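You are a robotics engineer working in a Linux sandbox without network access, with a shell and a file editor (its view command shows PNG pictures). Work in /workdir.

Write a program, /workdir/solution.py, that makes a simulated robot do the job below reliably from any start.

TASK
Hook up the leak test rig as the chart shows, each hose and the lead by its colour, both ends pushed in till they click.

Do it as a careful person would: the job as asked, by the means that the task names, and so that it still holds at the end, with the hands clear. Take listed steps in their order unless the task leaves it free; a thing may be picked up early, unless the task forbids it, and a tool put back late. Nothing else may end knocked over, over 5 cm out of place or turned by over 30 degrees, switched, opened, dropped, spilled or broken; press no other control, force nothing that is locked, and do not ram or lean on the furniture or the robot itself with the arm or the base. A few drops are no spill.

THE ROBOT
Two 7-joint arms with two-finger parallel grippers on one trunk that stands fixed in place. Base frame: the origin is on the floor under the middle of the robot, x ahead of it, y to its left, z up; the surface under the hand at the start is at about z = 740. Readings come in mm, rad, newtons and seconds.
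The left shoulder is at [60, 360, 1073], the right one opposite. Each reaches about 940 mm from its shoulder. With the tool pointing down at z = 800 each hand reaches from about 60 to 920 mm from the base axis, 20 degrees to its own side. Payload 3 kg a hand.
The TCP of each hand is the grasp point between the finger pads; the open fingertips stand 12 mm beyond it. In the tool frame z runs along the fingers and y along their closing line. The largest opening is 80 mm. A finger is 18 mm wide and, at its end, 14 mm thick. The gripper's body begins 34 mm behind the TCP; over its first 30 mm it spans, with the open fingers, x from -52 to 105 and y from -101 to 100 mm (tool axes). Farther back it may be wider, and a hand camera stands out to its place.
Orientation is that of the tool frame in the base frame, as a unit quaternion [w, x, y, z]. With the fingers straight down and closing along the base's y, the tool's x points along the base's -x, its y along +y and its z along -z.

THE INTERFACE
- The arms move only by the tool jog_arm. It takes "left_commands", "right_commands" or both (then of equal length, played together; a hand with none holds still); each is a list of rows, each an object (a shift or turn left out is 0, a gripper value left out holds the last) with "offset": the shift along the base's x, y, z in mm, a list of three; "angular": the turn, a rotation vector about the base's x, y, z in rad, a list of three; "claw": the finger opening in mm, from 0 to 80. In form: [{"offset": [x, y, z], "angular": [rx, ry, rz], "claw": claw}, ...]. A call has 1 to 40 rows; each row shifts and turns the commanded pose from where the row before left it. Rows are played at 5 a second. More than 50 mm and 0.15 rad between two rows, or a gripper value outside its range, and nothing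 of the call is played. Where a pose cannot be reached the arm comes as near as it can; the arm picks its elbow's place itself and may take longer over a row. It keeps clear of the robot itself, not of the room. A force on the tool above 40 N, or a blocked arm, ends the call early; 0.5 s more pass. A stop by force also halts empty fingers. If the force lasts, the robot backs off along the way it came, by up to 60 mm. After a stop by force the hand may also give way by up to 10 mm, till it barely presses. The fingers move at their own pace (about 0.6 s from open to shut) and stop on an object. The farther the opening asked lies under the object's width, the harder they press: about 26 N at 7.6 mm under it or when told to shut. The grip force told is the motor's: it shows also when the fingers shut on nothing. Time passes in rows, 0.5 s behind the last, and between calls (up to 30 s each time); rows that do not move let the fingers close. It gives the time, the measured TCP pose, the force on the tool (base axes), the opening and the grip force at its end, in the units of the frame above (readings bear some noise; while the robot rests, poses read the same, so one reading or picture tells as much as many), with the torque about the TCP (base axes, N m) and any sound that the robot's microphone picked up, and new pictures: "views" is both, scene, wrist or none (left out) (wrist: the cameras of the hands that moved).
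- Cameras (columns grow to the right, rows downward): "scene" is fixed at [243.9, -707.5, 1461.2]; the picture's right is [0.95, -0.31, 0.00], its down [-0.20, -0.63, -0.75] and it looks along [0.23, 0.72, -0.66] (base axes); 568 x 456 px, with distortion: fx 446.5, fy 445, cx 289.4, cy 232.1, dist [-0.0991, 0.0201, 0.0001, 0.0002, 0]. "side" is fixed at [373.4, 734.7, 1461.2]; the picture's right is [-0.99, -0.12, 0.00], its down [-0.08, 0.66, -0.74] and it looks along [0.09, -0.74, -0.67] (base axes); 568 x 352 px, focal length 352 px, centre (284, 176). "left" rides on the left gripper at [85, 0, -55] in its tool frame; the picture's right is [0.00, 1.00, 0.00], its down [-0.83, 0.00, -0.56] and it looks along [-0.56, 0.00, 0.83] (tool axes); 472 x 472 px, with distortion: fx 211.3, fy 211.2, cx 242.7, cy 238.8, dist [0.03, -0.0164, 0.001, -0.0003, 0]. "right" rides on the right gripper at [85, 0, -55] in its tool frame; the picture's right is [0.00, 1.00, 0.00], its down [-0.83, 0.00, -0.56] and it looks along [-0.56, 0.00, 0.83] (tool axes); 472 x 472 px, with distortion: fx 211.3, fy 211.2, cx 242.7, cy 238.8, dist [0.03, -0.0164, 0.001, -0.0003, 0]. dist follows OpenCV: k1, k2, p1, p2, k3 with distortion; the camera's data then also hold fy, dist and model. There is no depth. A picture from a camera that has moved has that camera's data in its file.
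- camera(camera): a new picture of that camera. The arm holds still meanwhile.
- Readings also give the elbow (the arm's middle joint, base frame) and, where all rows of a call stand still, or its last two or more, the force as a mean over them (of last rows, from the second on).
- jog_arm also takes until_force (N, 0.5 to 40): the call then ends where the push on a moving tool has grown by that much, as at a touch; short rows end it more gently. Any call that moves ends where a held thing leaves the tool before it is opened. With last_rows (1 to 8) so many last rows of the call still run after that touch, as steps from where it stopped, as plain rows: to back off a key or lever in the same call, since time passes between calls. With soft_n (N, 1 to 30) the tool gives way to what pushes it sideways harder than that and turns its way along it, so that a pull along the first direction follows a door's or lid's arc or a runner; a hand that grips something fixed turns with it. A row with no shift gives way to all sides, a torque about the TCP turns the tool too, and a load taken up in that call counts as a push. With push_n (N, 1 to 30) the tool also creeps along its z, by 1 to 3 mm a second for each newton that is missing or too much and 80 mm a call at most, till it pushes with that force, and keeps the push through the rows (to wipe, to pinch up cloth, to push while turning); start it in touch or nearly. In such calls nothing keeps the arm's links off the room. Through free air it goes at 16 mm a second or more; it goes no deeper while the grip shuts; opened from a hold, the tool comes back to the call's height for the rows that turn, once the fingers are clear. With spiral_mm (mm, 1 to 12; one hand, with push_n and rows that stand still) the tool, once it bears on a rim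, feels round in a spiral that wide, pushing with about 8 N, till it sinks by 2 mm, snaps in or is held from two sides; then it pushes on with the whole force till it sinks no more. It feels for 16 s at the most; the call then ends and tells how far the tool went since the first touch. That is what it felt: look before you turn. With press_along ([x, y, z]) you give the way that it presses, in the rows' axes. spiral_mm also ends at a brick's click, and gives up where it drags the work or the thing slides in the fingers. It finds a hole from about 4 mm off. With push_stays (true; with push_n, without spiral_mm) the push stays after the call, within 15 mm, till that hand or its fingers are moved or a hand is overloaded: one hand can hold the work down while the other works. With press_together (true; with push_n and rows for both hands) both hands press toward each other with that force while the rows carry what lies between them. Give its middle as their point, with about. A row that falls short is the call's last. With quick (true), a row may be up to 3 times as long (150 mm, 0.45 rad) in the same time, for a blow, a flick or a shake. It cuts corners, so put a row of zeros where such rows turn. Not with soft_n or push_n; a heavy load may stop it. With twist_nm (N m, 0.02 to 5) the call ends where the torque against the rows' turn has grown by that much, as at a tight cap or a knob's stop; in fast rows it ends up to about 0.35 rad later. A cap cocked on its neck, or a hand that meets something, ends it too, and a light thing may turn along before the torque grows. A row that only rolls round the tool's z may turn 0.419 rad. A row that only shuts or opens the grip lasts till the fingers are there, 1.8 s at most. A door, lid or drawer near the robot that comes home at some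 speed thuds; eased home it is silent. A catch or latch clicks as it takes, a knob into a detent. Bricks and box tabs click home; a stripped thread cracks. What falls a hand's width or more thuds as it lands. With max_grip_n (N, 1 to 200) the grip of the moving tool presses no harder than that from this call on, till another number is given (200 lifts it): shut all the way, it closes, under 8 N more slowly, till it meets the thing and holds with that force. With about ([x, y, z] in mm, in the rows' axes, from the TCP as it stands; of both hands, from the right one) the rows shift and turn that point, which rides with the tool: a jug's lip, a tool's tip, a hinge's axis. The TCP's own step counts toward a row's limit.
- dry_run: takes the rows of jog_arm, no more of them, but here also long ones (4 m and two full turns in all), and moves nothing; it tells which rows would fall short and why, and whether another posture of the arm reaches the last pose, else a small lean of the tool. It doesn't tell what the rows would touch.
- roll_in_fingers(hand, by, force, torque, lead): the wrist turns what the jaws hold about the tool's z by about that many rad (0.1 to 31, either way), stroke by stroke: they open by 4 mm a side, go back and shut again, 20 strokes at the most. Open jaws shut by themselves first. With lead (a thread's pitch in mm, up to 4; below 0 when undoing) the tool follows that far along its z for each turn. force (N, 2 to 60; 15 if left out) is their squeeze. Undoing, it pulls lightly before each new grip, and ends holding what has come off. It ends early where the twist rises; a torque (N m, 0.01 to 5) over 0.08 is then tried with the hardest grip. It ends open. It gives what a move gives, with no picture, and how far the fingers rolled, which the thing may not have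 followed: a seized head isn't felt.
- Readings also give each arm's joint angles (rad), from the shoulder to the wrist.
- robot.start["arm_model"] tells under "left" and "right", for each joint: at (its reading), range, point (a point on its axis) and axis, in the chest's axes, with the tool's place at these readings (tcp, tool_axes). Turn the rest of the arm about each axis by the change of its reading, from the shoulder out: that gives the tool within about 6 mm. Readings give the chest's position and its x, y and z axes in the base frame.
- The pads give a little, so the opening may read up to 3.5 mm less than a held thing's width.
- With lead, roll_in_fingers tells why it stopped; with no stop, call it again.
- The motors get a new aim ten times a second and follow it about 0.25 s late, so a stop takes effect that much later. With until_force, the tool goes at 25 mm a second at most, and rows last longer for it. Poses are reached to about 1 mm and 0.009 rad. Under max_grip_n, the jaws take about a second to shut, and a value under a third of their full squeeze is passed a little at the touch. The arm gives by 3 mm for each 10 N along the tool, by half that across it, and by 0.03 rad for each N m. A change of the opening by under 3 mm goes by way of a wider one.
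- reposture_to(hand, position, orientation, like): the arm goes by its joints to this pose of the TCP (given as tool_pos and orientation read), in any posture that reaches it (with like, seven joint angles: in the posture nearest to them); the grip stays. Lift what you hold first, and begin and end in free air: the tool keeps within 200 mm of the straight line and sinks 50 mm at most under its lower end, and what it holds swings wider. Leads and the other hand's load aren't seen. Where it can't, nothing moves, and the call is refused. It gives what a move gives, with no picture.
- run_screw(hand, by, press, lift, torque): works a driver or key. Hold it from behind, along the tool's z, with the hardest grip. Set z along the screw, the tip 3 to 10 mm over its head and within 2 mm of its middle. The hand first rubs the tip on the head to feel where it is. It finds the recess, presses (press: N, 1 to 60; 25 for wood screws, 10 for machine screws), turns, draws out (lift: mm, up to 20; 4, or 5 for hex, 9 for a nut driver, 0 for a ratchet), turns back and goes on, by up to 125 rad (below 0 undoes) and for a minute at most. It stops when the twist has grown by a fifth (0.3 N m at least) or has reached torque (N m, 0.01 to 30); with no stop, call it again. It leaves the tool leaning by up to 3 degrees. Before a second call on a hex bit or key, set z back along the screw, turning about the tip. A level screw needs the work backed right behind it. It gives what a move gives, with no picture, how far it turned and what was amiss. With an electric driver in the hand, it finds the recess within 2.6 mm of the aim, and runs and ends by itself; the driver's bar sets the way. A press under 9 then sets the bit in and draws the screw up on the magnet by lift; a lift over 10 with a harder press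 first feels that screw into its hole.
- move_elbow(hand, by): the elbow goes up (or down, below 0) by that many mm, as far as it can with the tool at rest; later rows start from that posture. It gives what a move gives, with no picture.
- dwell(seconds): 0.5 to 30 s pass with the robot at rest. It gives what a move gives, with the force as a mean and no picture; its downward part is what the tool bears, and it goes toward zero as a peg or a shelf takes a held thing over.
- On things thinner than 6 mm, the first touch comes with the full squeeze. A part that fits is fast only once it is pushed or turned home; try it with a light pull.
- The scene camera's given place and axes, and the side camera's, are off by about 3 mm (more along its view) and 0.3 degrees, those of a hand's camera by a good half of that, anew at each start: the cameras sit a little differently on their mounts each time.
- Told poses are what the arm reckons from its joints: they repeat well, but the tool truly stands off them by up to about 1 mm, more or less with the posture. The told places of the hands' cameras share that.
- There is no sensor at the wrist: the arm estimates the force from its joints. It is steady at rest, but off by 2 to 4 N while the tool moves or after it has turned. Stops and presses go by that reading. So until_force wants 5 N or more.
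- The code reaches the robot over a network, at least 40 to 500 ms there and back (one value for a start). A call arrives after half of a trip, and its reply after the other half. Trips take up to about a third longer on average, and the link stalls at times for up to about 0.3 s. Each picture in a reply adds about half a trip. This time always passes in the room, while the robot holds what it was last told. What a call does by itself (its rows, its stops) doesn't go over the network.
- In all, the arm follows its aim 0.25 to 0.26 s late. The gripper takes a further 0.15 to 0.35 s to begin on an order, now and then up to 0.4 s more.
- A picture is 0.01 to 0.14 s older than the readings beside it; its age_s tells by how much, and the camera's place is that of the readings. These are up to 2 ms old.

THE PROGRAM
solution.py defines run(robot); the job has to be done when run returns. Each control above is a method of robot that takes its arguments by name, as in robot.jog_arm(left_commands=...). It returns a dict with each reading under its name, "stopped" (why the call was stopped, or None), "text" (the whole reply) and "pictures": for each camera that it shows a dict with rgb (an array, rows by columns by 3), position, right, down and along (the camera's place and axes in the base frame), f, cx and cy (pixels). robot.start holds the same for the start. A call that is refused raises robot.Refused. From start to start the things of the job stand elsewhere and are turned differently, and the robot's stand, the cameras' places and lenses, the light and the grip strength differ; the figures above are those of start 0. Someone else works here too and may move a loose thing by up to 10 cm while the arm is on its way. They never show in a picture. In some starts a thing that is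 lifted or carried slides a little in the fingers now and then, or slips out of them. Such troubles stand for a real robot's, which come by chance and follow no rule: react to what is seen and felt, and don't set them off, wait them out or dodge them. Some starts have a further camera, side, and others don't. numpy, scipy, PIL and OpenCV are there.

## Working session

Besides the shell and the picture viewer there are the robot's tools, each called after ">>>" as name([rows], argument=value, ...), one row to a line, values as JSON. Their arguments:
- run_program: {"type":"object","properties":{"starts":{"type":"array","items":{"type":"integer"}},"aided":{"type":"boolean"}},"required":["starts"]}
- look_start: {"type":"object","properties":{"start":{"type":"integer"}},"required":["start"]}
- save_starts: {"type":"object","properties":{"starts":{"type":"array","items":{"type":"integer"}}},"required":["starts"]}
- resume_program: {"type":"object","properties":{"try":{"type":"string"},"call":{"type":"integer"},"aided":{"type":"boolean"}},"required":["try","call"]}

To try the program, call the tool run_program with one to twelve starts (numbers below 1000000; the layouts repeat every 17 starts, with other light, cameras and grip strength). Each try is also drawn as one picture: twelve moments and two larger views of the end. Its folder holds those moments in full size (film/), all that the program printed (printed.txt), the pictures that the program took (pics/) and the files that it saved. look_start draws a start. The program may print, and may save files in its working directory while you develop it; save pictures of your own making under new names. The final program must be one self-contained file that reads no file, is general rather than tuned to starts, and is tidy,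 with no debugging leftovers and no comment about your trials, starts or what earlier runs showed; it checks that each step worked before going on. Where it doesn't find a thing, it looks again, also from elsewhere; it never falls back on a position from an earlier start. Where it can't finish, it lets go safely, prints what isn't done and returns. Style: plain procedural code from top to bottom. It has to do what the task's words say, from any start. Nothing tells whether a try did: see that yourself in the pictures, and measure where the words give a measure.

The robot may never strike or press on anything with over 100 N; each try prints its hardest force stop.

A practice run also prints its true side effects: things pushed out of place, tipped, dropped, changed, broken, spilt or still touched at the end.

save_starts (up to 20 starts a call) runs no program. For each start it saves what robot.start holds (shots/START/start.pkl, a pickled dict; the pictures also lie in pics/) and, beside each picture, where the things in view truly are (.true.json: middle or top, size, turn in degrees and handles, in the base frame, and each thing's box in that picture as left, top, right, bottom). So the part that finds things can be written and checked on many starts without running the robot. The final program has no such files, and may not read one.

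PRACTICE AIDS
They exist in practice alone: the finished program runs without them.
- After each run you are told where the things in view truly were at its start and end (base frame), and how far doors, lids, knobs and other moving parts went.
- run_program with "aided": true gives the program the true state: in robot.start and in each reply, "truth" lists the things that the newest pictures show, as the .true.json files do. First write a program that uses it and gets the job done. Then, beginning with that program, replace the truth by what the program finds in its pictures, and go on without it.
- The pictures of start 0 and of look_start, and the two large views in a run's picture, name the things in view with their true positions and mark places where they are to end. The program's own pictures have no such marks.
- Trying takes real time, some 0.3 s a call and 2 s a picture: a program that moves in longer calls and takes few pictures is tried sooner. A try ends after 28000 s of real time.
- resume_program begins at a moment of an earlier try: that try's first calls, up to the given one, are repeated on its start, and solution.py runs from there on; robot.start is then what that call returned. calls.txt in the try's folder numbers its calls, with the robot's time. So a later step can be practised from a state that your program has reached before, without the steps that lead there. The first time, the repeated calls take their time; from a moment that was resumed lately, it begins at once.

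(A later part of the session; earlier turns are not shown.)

```bash
cd /workdir && cat src/p2_arms.py
```

```text
# ---------------------------------------------------------------- arms

def measured_pose(job, hand):
    """The TCP and the tool's axes as last read."""
    w, x, y, z = job.reading[hand + "_orientation"]
    tcp = (np.asarray(job.reading[hand + "_tool_pos"]) - job.origin) @ job.axes
    return tcp, job.axes.T @ Rotation.from_quat([x, y, z, w]).as_matrix()


def pose_of(tcp, axes, near=0.0):
    """The pose of a TCP and tool axes, with its heading within half a turn of near."""
    heading = heading_of(np.array([-axes[1, 1], axes[0, 1]]))
    return np.array([*tcp, near + wrap(heading - near), np.degrees(np.arctan2(axes[2, 0], -axes[2, 2]))])


def where(job, hand, near=0.0):
    return pose_of(*measured_pose(job, hand), near)


def arm_chain(job, hand, angles):
    """For rows of joint angles: the TCPs, tool axes, Jacobians and joint places."""
    model = job.robot.start["arm_model"][hand]
    chest = job.axes.T @ np.array(job.reading["chest axes"]).T
    turn = np.tile(chest, (len(angles), 1, 1))
    shift = np.tile((np.array(job.reading["chest position"]) - job.origin) @ job.axes, (len(angles), 1))
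    axes, places = [], []
    for axis, point, change in zip(np.array(model["axis"]), np.array(model["point"]), (angles - model["at"]).T):
        axes.append(turn @ axis)
        places.append(turn @ point + shift)
        turn = turn @ Rotation.from_rotvec(change[:, None] * axis).as_matrix()
        shift = places[-1] - turn @ point
    tcp = turn @ model["tcp"] + shift
    axes, places = np.stack(axes, 1), np.stack(places, 1)
    jacobian = np.concatenate([np.cross(axes, tcp[:, None] - places) / 1000, axes], 2).transpose(0, 2, 1)
    return tcp, turn @ np.array(model["tool_axes"]).T, jacobian, places


def step_to(job, hand, angles, pose):
    """The least change of the joints that brings the tool to a near pose, as the arm makes it."""
    low, high = np.array(job.robot.start["arm_model"][hand]["range"]).T
    tcp, axes, jacobian, _ = arm_chain(job, hand, angles)
    twist = Rotation.from_matrix(tool_axes(pose) @ axes.transpose(0, 2, 1)).as_rotvec()
    error = np.concatenate([(pose[:3] - tcp) / 1000, twist], 1)[..., None]
    change, at_end = np.zeros_like(angles), np.zeros(angles.shape, bool)
    for _ in range(2):
        across = jacobian.transpose(0, 2, 1) * ~at_end[..., None]
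        left = error - jacobian @ change[..., None]
        change = change + (across @ np.linalg.solve(jacobian @ across + 1e-4 * np.eye(6), left))[..., 0]
        change = change / np.maximum(np.abs(change).max(1, keepdims=True) / 0.7, 1)
        at_end = (angles + change < low) | (angles + change > high)
        change = np.clip(angles + change, low, high) - angles
    return angles + change


def postures_at(job, hand, pose):
    """Joint angles that reach a pose, found from beginnings all over the joints' ranges."""
    low, high = np.array(job.robot.start["arm_model"][hand]["range"]).T
    angles = np.random.default_rng(0).uniform(low, high, (400, 7))
    angles[:, 3] = 2.3
    for _ in range(14):
        before, angles = angles, step_to(job, hand, angles, pose)
    return angles[(np.abs(angles - before).max(1) < 0.005) & (np.minimum(angles - low, high - angles).min(1) > 0.05)]


def ease_of(job, hand, angles):
    """How far postures are from trouble, in rad."""
    low, high = np.array(job.robot.start["arm_model"][hand]["range"]).T
    tcp, axes, jacobian, places = arm_chain(job, hand, angles)
    shoulder, elbow, wrist = places[:, 0], places[:, 3], places[:, 4]
    forearm = np.stack([elbow, (elbow + wrist) / 2, wrist], 1)
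    corners = tcp[:, None] + np.array([(0, 100, -60), (0, -100, -60), (110, 0, -70)]) @ axes.transpose(0, 2, 1)
    folded = 2.84 + 0.15 * (np.abs(angles[:, 4]) < 0.6)
    return np.min([np.minimum(angles - low, high - angles).min(1) + 0.06,                # a joint's end
                   angles[:, 3] - 0.65,                                                  # arm stretched
                   2 * (folded - angles[:, 3]),                                          # forearm at the shoulder
                   (np.linalg.norm((corners - shoulder[:, None])[..., :2], axis=2).min(1) - 125) / 200,
                   4 * np.linalg.svd(jacobian, compute_uv=False)[:, -1] - 0.1,           # singular posture
                   (elbow[:, 2] - shoulder[:, 2] - 30) / 300,                            # elbow low
                   (SIDE[hand] * (elbow[:, 1] - shoulder[:, 1]) + 300) / 300,            # elbow at the other arm
                   (distance_to_rig(job, forearm).min(1) - 75) / 100], 0)


def follow(job, hand, angles, waypoints):
    """Where each posture ends when the tool follows waypoints, and its least ease on the way; below 0 if it fails."""
    angles, ease = angles.copy(), ease_of(job, hand, angles)
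    for pose in between(waypoints, 25, 7):
        alive = ease > LEAST_EASE
        if not alive.any():
            break
        after = step_to(job, hand, step_to(job, hand, angles[alive], pose), pose)
        tcp, axes, _, _ = arm_chain(job, hand, after)
        missed = np.linalg.norm(tcp - pose[:3], axis=1) + 100 * np.abs(axes - tool_axes(pose)).max((1, 2)) > 2
        rushed = np.abs(after - angles[alive]).max(1) > 0.45
        angles[alive], ease[alive] = after, np.minimum(ease[alive], ease_of(job, hand, after)) * ~(missed | rushed)
    return angles, np.where(ease > LEAST_EASE, np.minimum(ease, 0.4), -1)


def oddness(job, hand, angles):
    """A small charge for postures far from the one that the arm began in."""
    return 0.05 * np.linalg.norm(angles - job.robot.start["arm_model"][hand]["at"], axis=-1)


def ways_up(pose):
    """Ways from a pose to a height at which the arm may change its posture: upright, or pointing away from the robot."""
    x = np.clip(pose[0], -100, -70)
    outward = (pose[3] / 2, 33) if abs(pose[3]) < 125 else (pose[3], -28)
    tops = np.array([(x, pose[1], HIGH - 10, pose[3], pose[4] / 4), (x, pose[1], HIGH - 25, *outward)])
    if pose[2] > PORT_HEIGHT:
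        return [[pose + (-16, 0, 50, 0, 0), top] for top in tops]
    if pose[0] > -120:
        return [[at_height(pose, 80 if pose[0] < -90 else 140), at_height(pose, 175), top] for top in tops]
    return [[at_height(pose, 40), at_height(pose, 80) + (0.3 * (x - pose[0]), 0, 0, 0, 0), top] for top in tops]


def plan_arm(job, hand, path):
    """How an arm does best to follow a path: its first posture, and its ways down and up. None if it cannot."""
    first = postures_at(job, hand, path[0])
    last, ease = follow(job, hand, first, path)
    first, last, ease = first[ease > 0], last[ease > 0], ease[ease > 0]
    if not len(first):
        return None
    downs, ups = ways_up(path[0]), ways_up(path[-1])
    tops, down_ease = map(np.array, zip(*[follow(job, hand, first, [path[0], *way]) for way in downs]))
    up_ease = np.array([follow(job, hand, last, [path[-1], *way])[1] for way in ups])
    ease = np.minimum(down_ease, np.minimum(ease, up_ease.max(0)))
    merit = np.where(ease > 0, ease - oddness(job, hand, tops), -np.inf)
    down, best = np.unravel_index(merit.argmax(), merit.shape)
    return SimpleNamespace(hand=hand, angles=tops[down, best], down=downs[down][::-1], up=ups[up_ease[:, best].argmax()],
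                           merit=merit.max()) if ease.max() > 0 else None


def choose_arm(job, path):
    """The plan of the arm that follows a path best, or None if neither can."""
    middle = np.mean(path, 0)[1] + job.origin[1]
    arms = [plan_arm(job, hand, path) for hand in HANDS if out_of_reach(job, hand, path).max() < 40]
    return max(filter(None, arms), key=lambda arm: arm.merit + SIDE[arm.hand] * middle / 1500, default=None)


def wrists_of(poses):
    return np.asarray(poses)[..., :3] - 210 * tool_axes(poses)[..., 2]


def out_of_reach(job, hand, poses, margin=0.0):
    """Roughly by how much poses are too near to a shoulder or too far from it."""
    shoulder = arm_chain(job, hand, np.array([job.robot.start["arm_model"][hand]["at"]]))[3][0, 0]
    distance = np.linalg.norm(wrists_of(poses) - shoulder, axis=-1)
    return np.maximum(np.maximum(230 + margin - distance, distance - 735 + margin), 0)


def rows_through(job, hand, waypoints, step, turn):
    """The poses from a hand's present aim through waypoints, and the jog rows between them."""
    tcp, axes = job.aim[hand]
    poses = between([pose_of(tcp, axes, waypoints[0][3]), *waypoints], step, turn)
    rows = []
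    for pose in poses:
        twist = Rotation.from_matrix(tool_axes(pose) @ axes.T).as_rotvec()
        rows.append({"offset": (job.axes @ (pose[:3] - tcp)).tolist(), "angular": (job.axes @ twist).tolist()})
        tcp, axes = pose[:3], tool_axes(pose)
    return poses, rows


def jog(job, hand, rows, **options):
    """Play rows with one hand. Gives the reason if they were stopped."""
    job.reading = job.robot.jog_arm(**{hand + "_commands": rows}, **options)
    job.heard += " " + str(job.reading.get("heard", ""))
    if job.reading["stopped"] or "push_n" in options:
        job.aim[hand] = measured_pose(job, hand)
    return job.reading["stopped"]


def move(job, hand, *waypoints, step=40.0, turn=7.5, claw=None, **options):
    """Move a hand through waypoints. Gives the reason if it was stopped on the way."""
    poses, rows = rows_through(job, hand, waypoints, step, turn)
    if claw is not None:
        rows[0]["claw"] = float(claw)
    for begin in range(0, len(rows), 40):
        stopped = jog(job, hand, rows[begin:begin + 40], **options)
        if stopped:
            return stopped
        reached = poses[begin:begin + 40][-1]
        job.aim[hand] = reached[:3], tool_axes(reached)
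    return None


def travel(job, hand, *waypoints, **options):
    """Move a hand through free air, and check that it arrived."""
    stopped = move(job, hand, *waypoints, **options)
    goal = np.asarray(waypoints[-1], float)
    if stopped or np.abs(where(job, hand, goal[3]) - goal).max() > 5:
        job.aim[hand] = measured_pose(job, hand)
        raise Trouble(f"the {hand} hand did not get where it should ({stopped or 'out of reach'})")


def set_fingers(job, hand, gap):
    """Open or shut the fingers. Gives their gap."""
    jog(job, hand, [{"claw": float(gap)}])
    return job.reading[hand + "_finger_gap"]


def check_reach(job, hand, waypoints):
    """Ask the robot whether a hand can follow waypoints from where it is."""
    rows = rows_through(job, hand, waypoints, 150, 30)[1]
    text = job.robot.dry_run(**{hand + "_commands": rows[:40]})["text"]
    if "would fall short" in text:
        raise Trouble(text)


def take_posture(job, hand, pose, angles=None):
    """Bring an empty hand by its joints to a pose high above the bench."""
    if angles is None:
        angles = postures_at(job, hand, pose)
        angles = angles[np.argmax(np.minimum(ease_of(job, hand, angles), 0.3) - oddness(job, hand, angles))]
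    x, y, z, w = Rotation.from_matrix(job.axes @ tool_axes(pose)).as_quat()
    try:
        job.reading = job.robot.reposture_to(hand=hand, position=(job.origin + job.axes @ pose[:3]).tolist(),
                                             orientation=[w, x, y, z], like=angles.tolist())
    except job.robot.Refused as refusal:
        raise Trouble(str(refusal)) from refusal
    job.aim[hand] = measured_pose(job, hand)
    if job.reading["stopped"] or np.linalg.norm(job.aim[hand][0] - pose[:3]) > 10:
        raise Trouble(f"the {hand} arm did not take its posture ({job.reading['stopped']})")


def distance_to_rig(job, points, plugs=()):
    """How far points are from the devices, the chart, the plugged couplings and those to come; below 0 inside."""
    plugs = [((-BODY - FERRULE - 18, y - 10, PORT_HEIGHT - 20), (0, y + 10, PORT_HEIGHT + 9))
             for y in job.ports[sorted({*job.plugged, *plugs}), 1]]
    distance = np.full(points.shape[:-1], 1000, np.float32)
    points = np.ascontiguousarray(np.moveaxis(points, -1, 0), np.float32)
    for low, high in job.boxes + plugs:
        beyond = [np.maximum(low[k] - points[k], points[k] - high[k]) for k in range(3)]
        outside = np.sqrt(sum(np.maximum(part, 0) ** 2 for part in beyond))
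        distance = np.minimum(distance, outside + np.minimum(np.maximum.reduce(beyond), 0))
    return distance
```

```bash
cd /workdir && cat src/p5_plan.py
```

```text
# ---------------------------------------------------------------- planning

def hand_points():
    """Points on the outside of a hand, in the tool's frame."""
    ring = unit(np.arange(0, 360, 22.5))
    return np.vstack([box_points((-9, 9), (-28, 28), (12, -10), 28),                     # fingertips
                      box_points((-28, 28), (-101, 101), (-34, -100), 24),               # body
                      box_points((-52, -40), (-22, 22), (-46, -82), 24),                 # connector
                      [(x, y, z) for x, z in ((75, -64), (95, -51), (111, -70), (93, -84)) for y in (-21, 0, 21)],
                      np.insert(60 * ring, 2, -100, 1), np.insert(85 * ring, 2, -135, 1)])


HAND_POINTS = hand_points()


def hand_room(job, poses, plugs=()):
    """The least distance between the rig and a hand at each pose."""
    poses = np.asarray(poses, float)
    points = poses[..., None, :3] + HAND_POINTS @ np.swapaxes(tool_axes(poses), -1, -2)
    return distance_to_rig(job, points, plugs).min(-1)


def touch_height(lean):
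    """The TCP's height when the fingertips touch the bench."""
    return 12 * np.cos(np.radians(lean)) + 9 * np.abs(np.sin(np.radians(lean)))


def at_height(pose, z):
    return np.array([pose[0], pose[1], z, pose[3], pose[4]])


def line_from(hose, end):
    return hose.line[::-1] if end else hose.line


def clutter(job, hose, end, spared):
    """Discs (x, y, radius) that cover the hoses and couplings, but for a slice of one hose counted from an end."""
    discs = [np.array([(1e4, 1e4, 0.0)])]
    for other in job.hoses.values():
        if other.line is not None:
            line = np.delete(line_from(hose, end), spared, 0) if other is hose else other.line
            discs.append(np.insert(line, 2, 4.0, 1))
        for number, pose in enumerate(other.ends):
            if pose is not None and not (other is hose and number == end):
                along = np.array([-7, 0, 7, 19, 26])
                discs.append(np.column_stack([pose[:2] + along[:, None] * unit(pose[3]), (9, 9, 9, 4, 4)]))
    return np.vstack(discs)


def room_in(discs, poses, behind, ahead, aside):
    """The least distance between the discs and a patch of bench around each pose."""
    poses = np.asarray(poses, float)[..., None, :]
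    offset = discs[:, :2] - poses[..., :2]
    along, across = ((offset * unit(poses[..., 3] + turn)).sum(-1) for turn in (0, 90))
    beyond = np.maximum(-behind - along, along - ahead), np.abs(across) - np.asarray(aside)[..., None]
    outside = np.hypot(*np.maximum(beyond, 0)) + np.minimum(np.maximum(*beyond), 0)
    return (outside - discs[:, 2]).min(-1)


def grasp_of(couplings, lean):
    """The poses in which the hand takes couplings (x, y, z, heading) to plug them in."""
    place = couplings[..., :2] - GRIP_BACK * unit(couplings[..., 3])
    return np.stack(np.broadcast_arrays(place[..., 0], place[..., 1], touch_height(lean), couplings[..., 3], lean), -1)


def grasp_room(job, hose, end, grasps):
    """How far other things lie from the fingers at each grasp, and from the coupling that they take."""
    discs = clutter(job, hose, end, slice(9))
    return np.minimum(room_in(discs, grasps, 13, 14, 27), room_in(discs, grasps, 28, 30, 4))


def seated_pose(job, port):
    """The hand's pose with a coupling home in a port, leaning enough for the camera to clear the device."""
    poses = np.array([(-BODY / 2 - GRIP_BACK, job.ports[port, 1], touch_height(lean) + PORT_HEIGHT - RADIUS + 1, 0, lean)
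                      for lean in (35, 39, 43)])
    room = hand_room(SimpleNamespace(**{**vars(job), "plugged": set()}), poses)
    return poses[np.argmax(np.minimum(room, 5))]


def missed_at(hose, place):
    """Whether the fingers have failed at this place of a hose more than once."""
    return sum(np.linalg.norm(miss - place[:2]) < 15 for miss in hose.misses) > 1


def plan_plug(job, hose, end, coupling):
    """A plan to take a coupling and carry it before its port, or None if it cannot be taken where it lies."""
    if coupling is None or missed_at(hose, coupling):
        return None
    seated = seated_pose(job, hose.ports[end])
    grasp = grasp_of(coupling, seated[4])
    if hand_room(job, grasp) < 7 or grasp_room(job, hose, end, grasp) < 1 or coupling[0] < job.bench.front + 8:
        return None
    lifted, before = at_height(grasp, CARRY) - (0, 0, 0, 0, 15 * (grasp[0] < -120)), np.array([STAND_OFF, *seated[1:]])
    over = at_height(before, CARRY) - (4, 0, 0, 0, 15)
    for x in (None, -135, -200):
        detour = [np.array([min(x, lifted[0]), *lifted[1:]]),
                  np.array([x, (lifted[1] + over[1]) / 2, CARRY, grasp[3] / 3, over[4]])] if x else []
        carry = [lifted, *detour, over, before]
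        if hand_room(job, between(carry[:-1], 15, 8)).min() > 6:
            arm = choose_arm(job, [grasp, *carry, seated + (6, 0, 0, 0, 0)])
            if arm:
                return SimpleNamespace(kind="plug", hose=hose, end=end, index=0, anchor=coupling, pose=grasp, gap=26,
                                       carry=carry, **vars(arm))
    return None


def holds_for(job, hose, end):
    """The ways to get hold of a hose, best first for moving an end: by the coupling, pinched, or raked from behind."""
    line, holds = line_from(hose, end), []

    def add(kind, index, anchor, place, turn, lean, gap, cost):
        pose = np.array([*place, touch_height(lean), wrap(turn), lean])
        if anchor[0] > job.bench.front + 8 and not missed_at(hose, anchor):
            holds.append(SimpleNamespace(kind=kind, hose=hose, end=end, index=index, anchor=anchor, pose=pose, gap=gap,
                                         cost=cost + LINK * index))

    for index, coupling in ((0, hose.ends[end]), (len(line) - 1, hose.ends[1 - end])):
        for skew, flip, lean in product((0, 25, -25), (0, 180), (0, 35)) if coupling is not None else ():
            turn = coupling[3] + skew + flip
            add("coupling", index, coupling, coupling[:2] - lean / 12 * unit(turn), turn, lean, 26 + abs(skew) / 2,
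                abs(skew) + lean / 5)
    for index in range(5, len(line) - (17 if hose.ports[1 - end] in job.plugged else 5), 2):
        anchor = np.array([*line[index], 3, heading_of(line[index - 2] - line[index + 2])])
        for skew, flip in product((0, 20, -20, 40, -40), (0, 180)):
            add("pinch", index, anchor, line[index], anchor[3] + skew + flip, 0, 16 + abs(skew) / 2.2, 1.5 * abs(skew))
        if line[index, 0] > -110 and abs(unit(anchor[3])[0]) < 0.6:
            back = line[index - 2:index + 3, 0].max()
            for turn, lean, behind in ((180, -24, 12), (0, 35, 10), (0, 43, 9)):
                add("rake", index, anchor, (back + behind, line[index, 1]), turn, lean, 0, 130)
    if not holds:
        return []
    usable = []
    for hold, room in zip(holds, hand_room(job, [hold.pose for hold in holds])):
        if room > (4 if hold.kind == "rake" else 7):
            nearer = end if hold.index < len(line) / 2 else 1 - end
            index = min(hold.index, len(line) - 1 - hold.index)
            discs = clutter(job, hose, nearer, slice(max(index - 7, 0), index + 8))
            free = room_in(discs, hold.pose, 11, 11, hold.gap / 2 + 14)
            hold.cost += 4 * max(9 - free, 0) + 3 * max(15 - room, 0)
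            if hold.kind == "rake":
                hold.cost += 60 * (room_in(discs, at_height(hold.pose, 0) * (1, 1, 0, 0, 0), 100, 0, 20) < 0)
            if free > 1:
                usable.append(hold)
    return sorted(usable, key=lambda hold: hold.cost)


def share_of(moves, share):
    """So much of moves (x, y, turn) as is done at a share of the way: the hose leaves the devices early."""
    early = np.where(moves[..., 0] < 0, min(1, 3 * share), share)
    return np.stack([moves[..., 0] * early, moves[..., 1] * share, moves[..., 2] * share], -1)


def dragged(line, index, moves):
    """Where a hose comes to lie for each move of one of its points: it is stiff near there, and the rest trails."""
    chain = np.tile(line @ (1, 1j), (len(moves), 1))
    first, last = (0 if index <= 11 else index - 4), min(index + 5, len(line) - 1)
    middle, held = chain[0, index], chain[0, first:last + 1] - chain[0, index]
    for share in np.linspace(0, 1, 19)[1:]:
        x, y, turn = share_of(moves, share).T[..., None]
        chain[:, first:last + 1] = middle + x + 1j * y + held * np.exp(1j * np.radians(turn))
        for way, ends in ((1, range(last, len(line) - 1, 4)), (-1, range(first, 0, -4))):
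            for k in ends:
                count = min(4, len(line) - 1 - k if way > 0 else k)
                trail = np.exp(1j * np.angle(chain[:, k + way * count] - chain[:, k]))
                steps = np.arange(1, count + 1)
                chain[:, k + way * steps] = chain[:, k, None] + LINK * steps * trail[:, None]
    return np.stack([chain.real, chain.imag], -1)


def parking_y(job, hose):
    """Where a hose's outer end lies when the hose is drawn out to its own side."""
    return np.clip(job.ports[hose.ports[0], 1] + hose.side * (HOSE + 30), job.bench.right + 90, job.bench.left - 90)


def first_ends(lines):
    """The poses of the couplings at which lines begin."""
    heading = heading_of(lines[:, 0] - lines[:, 2])
    return np.column_stack([lines[:, 0], np.full(len(lines), RADIUS + 1), heading])


def lying_cost(job, hose, end, lines, plugs):
    """How badly each of the lines leaves a hose, and its given end, for being plugged in."""
    seated = seated_pose(job, hose.ports[end])
    grasps = grasp_of(first_ends(lines), seated[4])
    x, y = lines[..., 0], lines[..., 1]
    hands = [hand for hand in HANDS if out_of_reach(job, hand, seated) < 5] or HANDS
    cost = (3 * np.clip(20 - hand_room(job, grasps, plugs), 0, 90)
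            + 3 * np.clip(14 - grasp_room(job, hose, end, grasps), 0, 25)
            + np.min([out_of_reach(job, hand, grasps, 35) for hand in hands], 0)
            + 0.15 * np.abs(x[:, 0] + 175) + 0.5 * np.maximum(np.abs(grasps[:, 3]) - 100, 0)
            + 4 * np.maximum(job.bench.front + 40 - x, 0).max(1)
            + 4 * np.maximum(np.maximum(job.bench.right + 50 - y, y - job.bench.left + 50), 0).max(1)
            + 2 * np.maximum(x + 10, 0)[:, :20].max(1))
    if end == 0:
        return cost + 0.3 * np.abs(y[:, 0] - seated[1])
    if hose.ports[0] in job.plugged:
        return cost + 0.3 * np.abs(y[:, 0] - seated[1] - 130 * hose.side)
    return cost + np.abs(y[:, 0] - parking_y(job, hose))


def moves_for(job, hold):
    """The moves (x, y, turn) worth weighing for a hold."""
    hose, (x, y) = hold.hose, hold.anchor[:2]
    if hold.kind == "rake":
        return grid(np.arange(-135, -170, -15) - x, [0.0], [0.0]).reshape(-1, 3)
    parking = hold.end == 1 and hose.ports[0] not in job.plugged
    along = hose.side * np.arange(-50, 520, 25) if parking else np.arange(-150, 151, 25)
    square = wrap(90 * hose.side * (1 if hold.end else -1) - first_ends(line_from(hose, hold.end)[None])[0, 3])
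    turns = np.unique(np.clip([0, square, square - 25, square + 25], -70, 70).round(-1)) if hold.index <= 11 else [0]
    moves = grid(np.arange(job.bench.front + 43, -60, 20) - x, along, turns).reshape(-1, 3)
    if hose.ports[1 - hold.end] in job.plugged:
        plug = job.ports[hose.ports[1 - hold.end], :2] - (BODY + FERRULE, 0)
        slack = max(HOSE - 50 - LINK * hold.index, np.linalg.norm(hold.anchor[:2] - plug))
        moves = moves[np.linalg.norm(hold.anchor[:2] + moves[:, :2] - plug, axis=1) <= slack]
    return moves[np.hypot(moves[:, 0], moves[:, 1]) > 25]


def plan_pull(job, hose, end, plugs=()):
    """A plan to move a hose so that an end of it lies better, or None if none is found."""
    line = line_from(hose, end)
    present = lying_cost(job, hose, end, line[None], plugs)[0]
    holds = [hold for hold in holds_for(job, hose, end) if min(out_of_reach(job, hand, hold.pose) for hand in HANDS) < 10]
    for hold in holds[:6] + holds[6::6][:8]:
        moves = moves_for(job, hold)
        drops = hold.pose + np.insert(moves, [2, 3], 0, 1)
        reach = np.min([out_of_reach(job, hand, drops) + out_of_reach(job, hand, hold.pose) for hand in HANDS], 0)
        moves, drops = moves[reach < 10], drops[reach < 10]
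        if not len(moves):
            continue
        lines = dragged(line, hold.index, moves)
        discs = clutter(job, hose, end, slice(None))
        pushed = np.maximum(moves[:, :2] @ unit(heading_of(line[-1] - line[0])) - 40, 0) * (hold.index < len(line) - 12)
        cost = (lying_cost(job, hose, end, lines, plugs) + 0.08 * np.hypot(moves[:, 0], moves[:, 1])
                + 0.2 * np.abs(moves[:, 2]) + pushed + 2 * np.clip(5 - room_in(discs, drops, 11, 11, 27), 0, 15))
        if hold.kind != "rake" and hose.pulls[end] < 2:
            cost[cost > present - 10] = np.inf
        for best in np.argsort(cost)[:40:4]:
            lift = 0 if hold.kind == "rake" else 32
            hold.carry = [hold.pose + np.insert(share_of(moves[best], share), [2, 3], (lift, 0)) for share in (0, 1 / 3, 1)]
            if np.isfinite(cost[best]) and hand_room(job, between(hold.carry, 15, 8)).min() > 4:
                arm = choose_arm(job, [*way_down(hold.pose), *hold.carry, drops[best], *way_up(drops[best])])
                if arm:
                    hold.hand, hold.angles = arm
                    return hold
    return None


def next_plan(job):
    """The most urgent step that can be planned.

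    First the hoses are drawn apart, so that none will have to be threaded round another. Then the inner ends are
    fetched out and plugged in, and last the outer ends; each time from the outermost port inward.
    """
    hoses = [hose for hose in job.hoses.values() if hose.line is not None]
    ends = [(hose, end) for end in (0, 1)
            for hose in sorted(hoses, key=lambda hose: -abs(job.ports[hose.ports[end], 1]))
            if hose.ports[end] not in job.plugged]
    astray = [hose for hose in hoses if not job.plugged & set(hose.ports) and hose.pulls[1] < 4
              and hose.side * (parking_y(job, hose) - hose.line[-1, 1]) > (220 if hose.pulls[0] else 100)]
    for hose in sorted(astray, key=lambda hose: min([hold.cost for hold in holds_for(job, hose, 1)], default=np.inf)):
        plan = plan_pull(job, hose, 1)
        if plan:
            return plan
    earlier = []
    for hose, end in ends:
        if end == 0 and hose.pulls[0] < 4:
            grasp = grasp_of(first_ends(hose.line[None])[0], seated_pose(job, hose.ports[0])[4])
            plan = hand_room(job, grasp, earlier) < 8 and plan_pull(job, hose, 0, earlier)
            if plan:
                return plan
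            earlier.append(hose.ports[0])
    for hose, end in ends:
        plan = plan_plug(job, hose, end, hose.ends[end]) or (hose.pulls[end] < 9 and plan_pull(job, hose, end))
        if plan:
            return plan
    return None
```

```bash
cd /workdir && cat src/p6_act.py && cat src/dev.py
```

```text
# ---------------------------------------------------------------- handling

def fit_hose(picture, colour, near):
    """The hose's best pose beside a pose (x, y, z, heading), and its score."""
    shifts = grid(np.arange(-10, 10.1, 0.5), np.arange(-15, 16, 5)).reshape(-1, 2)
    poses = near + np.column_stack([shifts[:, :1] * unit(near[3] + 90), 0 * shifts[:, 0], shifts[:, 1]])
    patch = grid(np.linspace(-12, 12, 9), (-1.5, 0, 1.5, -7, 7)).reshape(-1, 2)
    weights = np.where(np.abs(patch[:, 1]) < 2, 1 / 27, -0.3 / 18)
    score = tints_at(picture, beside(poses, patch), COLOURS.index(colour)) @ weights - 0.01 * np.abs(shifts[:, 0])
    return np.average(poses, 0, np.exp((score - score.max()) / 0.02)), score.max()


def aim_closely(job, plan):
    """Look at the place from just above it, and give the pose in which to take hold."""
    picture = find_tints(take_picture(job, plan.hand), 85)
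    if plan.kind in ("plug", "coupling"):
        seen, score = fit_coupling(picture, plan.hose.colour, plan.anchor, 10, 10)
    else:
        seen, score = fit_hose(picture, plan.hose.colour, plan.anchor)
    if score < (SURE if plan.kind in ("plug", "coupling") else 0.4):
        raise Trouble(f"the {plan.hose.colour} hose is not where it was seen")
    pose = plan.pose + np.array([*(seen - plan.anchor)[:2], 0, 0, 0])
    turned = pose + (0, 0, 0, np.clip(wrap(seen[3] - plan.anchor[3]), -8, 8), 0)
    if plan.kind != "rake" and hand_room(job, turned) > 6:
        return turned
    if hand_room(job, pose) < 2:
        raise Trouble("there is no room for the hand")
    return pose


def feel_down(job, hand, pose):
    """Lower the fingertips till they touch. Gives how far above the bench that was."""
    for _ in range(2):
        move(job, hand, at_height(pose, touch_height(pose[4]) - 6), step=4, until_force=6)
        height = where(job, hand)[2] - touch_height(pose[4])
        if height < 3.5:
            break
    return height


def holds_thing(job, plan):
    """Whether the fingers' gap fits what the plan takes hold of."""
    low, high = (11, 18) if plan.kind in ("plug", "coupling") else (0.6, 7.5)
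    return plan.kind == "rake" or low < job.reading[plan.hand + "_finger_gap"] < high


def take_hold(job, plan):
    """Bring the hand down to a hose and take hold of it. Gives the pose in which it did."""
    hand, other = plan.hand, HANDS[plan.hand == "left"]
    *above, close, _ = way_down(job, plan.pose)
    poses = np.array([plan.pose, *plan.carry])
    if (SIDE[other] * np.vstack([poses[:, :3], wrists_of(poses)])[:, 1]).max() > 140:
        take_posture(job, other, look_pose(other, 640))
    take_posture(job, hand, above[0], plan.angles)
    check_reach(job, hand, [*above[1:], close, plan.pose, *plan.carry])
    travel(job, hand, *above[1:], close)
    pose = aim_closely(job, plan)
    set_fingers(job, hand, plan.gap)
    travel(job, hand, at_height(pose, close[2]), *([at_height(pose, pose[2] + 25)] if close[2] < 100 else []), step=20)
    plan.hose.misses.append(plan.anchor[:2])
    if feel_down(job, hand, pose) > 3.5:
        raise Trouble("the fingers do not get down to the bench")
    pose[2] = where(job, hand)[2] + 1
    move(job, hand, pose)
    if plan.kind != "rake":
        set_fingers(job, hand, 0)
    if not holds_thing(job, plan):
        raise Trouble(f"the fingers did not get the {plan.hose.colour} hose alone")
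    plan.hose.misses.pop()
    return pose


def pull(job, plan):
    """Move a hose as planned and lay it down."""
    plan.hose.pulls[plan.end] += 1
    pose = take_hold(job, plan)
    rise = plan.carry[0][2] - plan.pose[2]
    drop = at_height(plan.carry[-1], pose[2])
    travel(job, plan.hand, at_height(pose, pose[2] + rise), *(at_height(way, pose[2] + rise) for way in plan.carry[1:]),
           step=12 if plan.kind == "rake" else 22, turn=6)
    if plan.kind != "rake":
        move(job, plan.hand, drop + (0, 0, 1.5, 0, 0), step=4, until_force=7)
        set_fingers(job, plan.hand, plan.gap + 4)
    travel(job, plan.hand, *way_up(drop))


def aim_at_port(job, plan, pose):
    """From before a port, see the held coupling and the port. Gives the hand's pose with the coupling home."""
    picture = find_tints(take_picture(job, plan.hand), 101)
    held, score = fit_coupling(picture, plan.hose.colour, np.array([pose[0] + GRIP_BACK, pose[1], PORT_HEIGHT, 0]), 10, 0)
    ahead = held[0] - pose[0]
    if score < SURE or not holds_thing(job, plan) or not 1 < ahead < 18:
        raise Trouble(f"the {plan.hose.colour} coupling does not sit right in the fingers")
    port, score = best_port(picture, job.ports[plan.hose.ports[plan.end]], np.eye(3)[1:], 8)
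    return np.array([-BODY / 2 - ahead, pose[1] + (port[1] - held[1]) * (score > 0.45), *pose[2:]])


def push_home(job, plan, home):
    """Push the held coupling into its port: straight, else feeling for the hole, else rocking it."""
    hand, inward = plan.hand, job.axes[:, 0].tolist()
    pin = np.array([PIN[plan.hose.colour], 0, 0, 0, 0])
    for rise in (0, -3, 3):
        aim = home + (0, 0, rise, 0, 0)
        travel(job, hand, aim - pin - (8, 0, 0, 0, 0), step=10)
        job.heard = ""
        move(job, hand, aim + (8, 0, 0, 0, 0), step=2, until_force=16)
        if "snap" not in job.heard:
            jog(job, hand, [{"offset": [0, 0, 0]}] * 5, push_n=16, spiral_mm=6, press_along=inward)
        for rock in (0.015, -0.015, -0.015, 0.015):
            if "snap" in job.heard or where(job, hand)[0] < home[0] - pin[0] + 2 or not holds_thing(job, plan):
                break
            jog(job, hand, [{"angular": (rock * job.axes[:, 1]).tolist()}] * 5, push_n=14, press_along=inward,
                about=(job.axes @ (-home[0], 0, PORT_HEIGHT - home[2])).tolist())
        if "snap" in job.heard and where(job, hand)[0] > home[0] - 7:
            return
        if not holds_thing(job, plan):
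            break
        move(job, hand, where(job, hand) - pin - (6, 0, 0, 0, 0), step=5)
    raise Trouble(f"the {plan.hose.colour} coupling did not click home")


def plug(job, plan):
    """Take a coupling and push it into its port till it clicks."""
    grasp = take_hold(job, plan)
    before = at_height(plan.carry[-1], grasp[2] + PORT_HEIGHT - RADIUS)
    travel(job, plan.hand, at_height(grasp, CARRY), *plan.carry[1:-1], before, step=22, turn=6)
    push_home(job, plan, aim_at_port(job, plan, before))
    job.plugged.add(plan.hose.ports[plan.end])
    set_fingers(job, plan.hand, 28)
    travel(job, plan.hand, *way_out(where(job, plan.hand)), step=25)


def let_go(job, hand):
    """After trouble: lay down on the bench whatever a hand holds, and raise the hand."""
    job.aim[hand] = measured_pose(job, hand)
    pose = where(job, hand)
    if pose[2] > HIGH - 30:
        return
    if 0.6 < job.reading[hand + "_finger_gap"] < 22 and job.reading[hand + "_finger_force"] > 5:
        if pose[2] > 30:
            move(job, hand, np.array([min(pose[0], -170), *pose[1:]]), step=12)
            feel_down(job, hand, where(job, hand))
        set_fingers(job, hand, 28)
    pose = where(job, hand)
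    back = pose - (12, 0, 0, 0, 0) if hand_room(job, pose) < 8 else pose
    move(job, hand, back + (0, 0, 12, 0, 0), *way_up(back), step=25)


# ---------------------------------------------------------------- the job

def hook_up(job):
    """Look, plan and act till every port is plugged, or nothing more can be done."""
    find_rig(job)
    go_to_look(job, "right")
    read_chart(job)
    hand, idle = "left", 0
    for _ in range(70):
        survey(job, hand)
        if len(job.plugged) == PORTS or idle > 2:
            return
        plan = next_plan(job)
        idle = 0 if plan else idle + 1
        if plan is None:
            for hose in job.hoses.values():
                hose.misses.clear()
            continue
        hand = plan.hand
        try:
            (plug if plan.kind == "plug" else pull)(job, plan)
        except Trouble as trouble:
            print("Looking again:", trouble)
            let_go(job, hand)


def run(robot):
    job = SimpleNamespace(robot=robot, reading=robot.start, origin=np.array([0, 0, BENCH_HEIGHT]), axes=np.eye(3),
                          ports=np.zeros((0, 3)), boxes=[], bench=None, hoses={}, plugged=set(), heard="")
    job.aim = {hand: measured_pose(job, hand) for hand in HANDS}
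    try:
        hook_up(job)
    except (Trouble, robot.Refused) as trouble:
        print("Stopped:", trouble)
        for hand in HANDS:
            let_go(job, hand)
    missing = [f"the {hose.colour} hose's {('inner', 'outer')[end]} end"
               for hose in job.hoses.values() for end in (0, 1) if hose.ports[end] not in job.plugged]
    if missing or not job.hoses:
        print("Not plugged in:", ", ".join(missing) or "all hoses")
    else:
        print("All ten ends have clicked home as the chart shows.")


# ======== dev hooks
import pickle,copy,time
LOG=[];TXT=open('log.txt','w');LIMIT=%LIMIT%
def say(*a):
    print(*a,file=TXT);TXT.flush()
def r1(x): return np.round(np.asarray(x,float),1).tolist()
def hook(name,after):
    f=globals()[name]
    def g(*a,**k):
        r=f(*a,**k);after(r,*a,**k);return r
    globals()[name]=g
PICS=[]
def keep(p,job,hand):
    q=copy.copy(p);q.rgb=cv2.imencode('.png',p.rgb.astype(np.uint8))[1];PICS.append(q)
hook('take_picture',keep)
def state(job):
    return dict(hoses=copy.deepcopy(job.hoses),plugged=set(job.plugged),origin=job.origin,axes=job.axes,ports=job.ports,boxes=job.boxes,bench=job.bench,t=job.reading['t'],npic=len(PICS))
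def planned(p,job):
    LOG.append(dict(state(job),plan=copy.deepcopy(p)))
    pickle.dump((LOG,PICS),open('log.pkl','wb'))
    say('#%d t=%.0f'%(len(LOG)-1,job.reading['t']),None if p is None else f'{p.hose.colour}{p.end} {p.kind}{p.index} {p.hand} {np.round(p.pose).tolist()} -> {np.round(p.carry[-1]).tolist()}')
    if len(LOG)>LIMIT: raise Trouble('limit')
hook('next_plan',planned)
hook('aim_closely',lambda r,job,p:say('  aim',r1(r-p.pose)))
hook('feel_down',lambda r,job,h,p:say('  touch',r1(r),r1(job.reading[h+'_force'])))
hook('take_hold',lambda r,job,p:say('  gap',job.reading[p.hand+'_finger_gap']))
hook('aim_at_port',lambda r,job,p,b:say('  home',r1(r),'from',r1(b)))
hook('push_home',lambda r,job,p,h:say('  seated',r1(where(job,p.hand)-h),r1(job.reading[p.hand+'_force'])))
hook('best_port',lambda r,pic,near,along,reach:reach==8 and say('  port',r1(r[0]-near),round(r[1],2)))
hook('fit_coupling',lambda r,pic,c,near,reach,swing:reach>6 and say('  fit',c,reach,r1(r[0]-near),round(r[1],2)))
hook('fit_hose',lambda r,pic,c,near:say('  fithose',c,r1(r[0]-near),round(r[1],2)))
def jogged(r,job,hand,rows,**o):
    if 'push_n' in o or (r and 'until_force' not in o) or o.get('until_force',0)>10 or job.reading.get('heard'):
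        say('  jog',{k:v for k,v in o.items() if k in('until_force','spiral_mm','push_n')},'at',r1(where(job,hand)),'F',r1(job.reading[hand+'_force']),job.reading.get('heard'),(r or '')[:90])
hook('jog',jogged)
hook('find_hose',lambda r,job,h,*a:r or say('  unseen',h.colour))
_print=print
def print(*a,**k):
    _print(*a,**k)
    if 'file' not in k: say('!!',*a)
_hook_up=hook_up
def hook_up(job):
    try: _hook_up(job)
    finally:
        LOG.append(dict(state(job),plan=None));pickle.dump((LOG,PICS),open('log.pkl','wb'))
        print('steps',len(LOG)-1,'origin',r1(job.origin),[r1((job.origin+job.axes@p)[1]) for p in job.ports])
```

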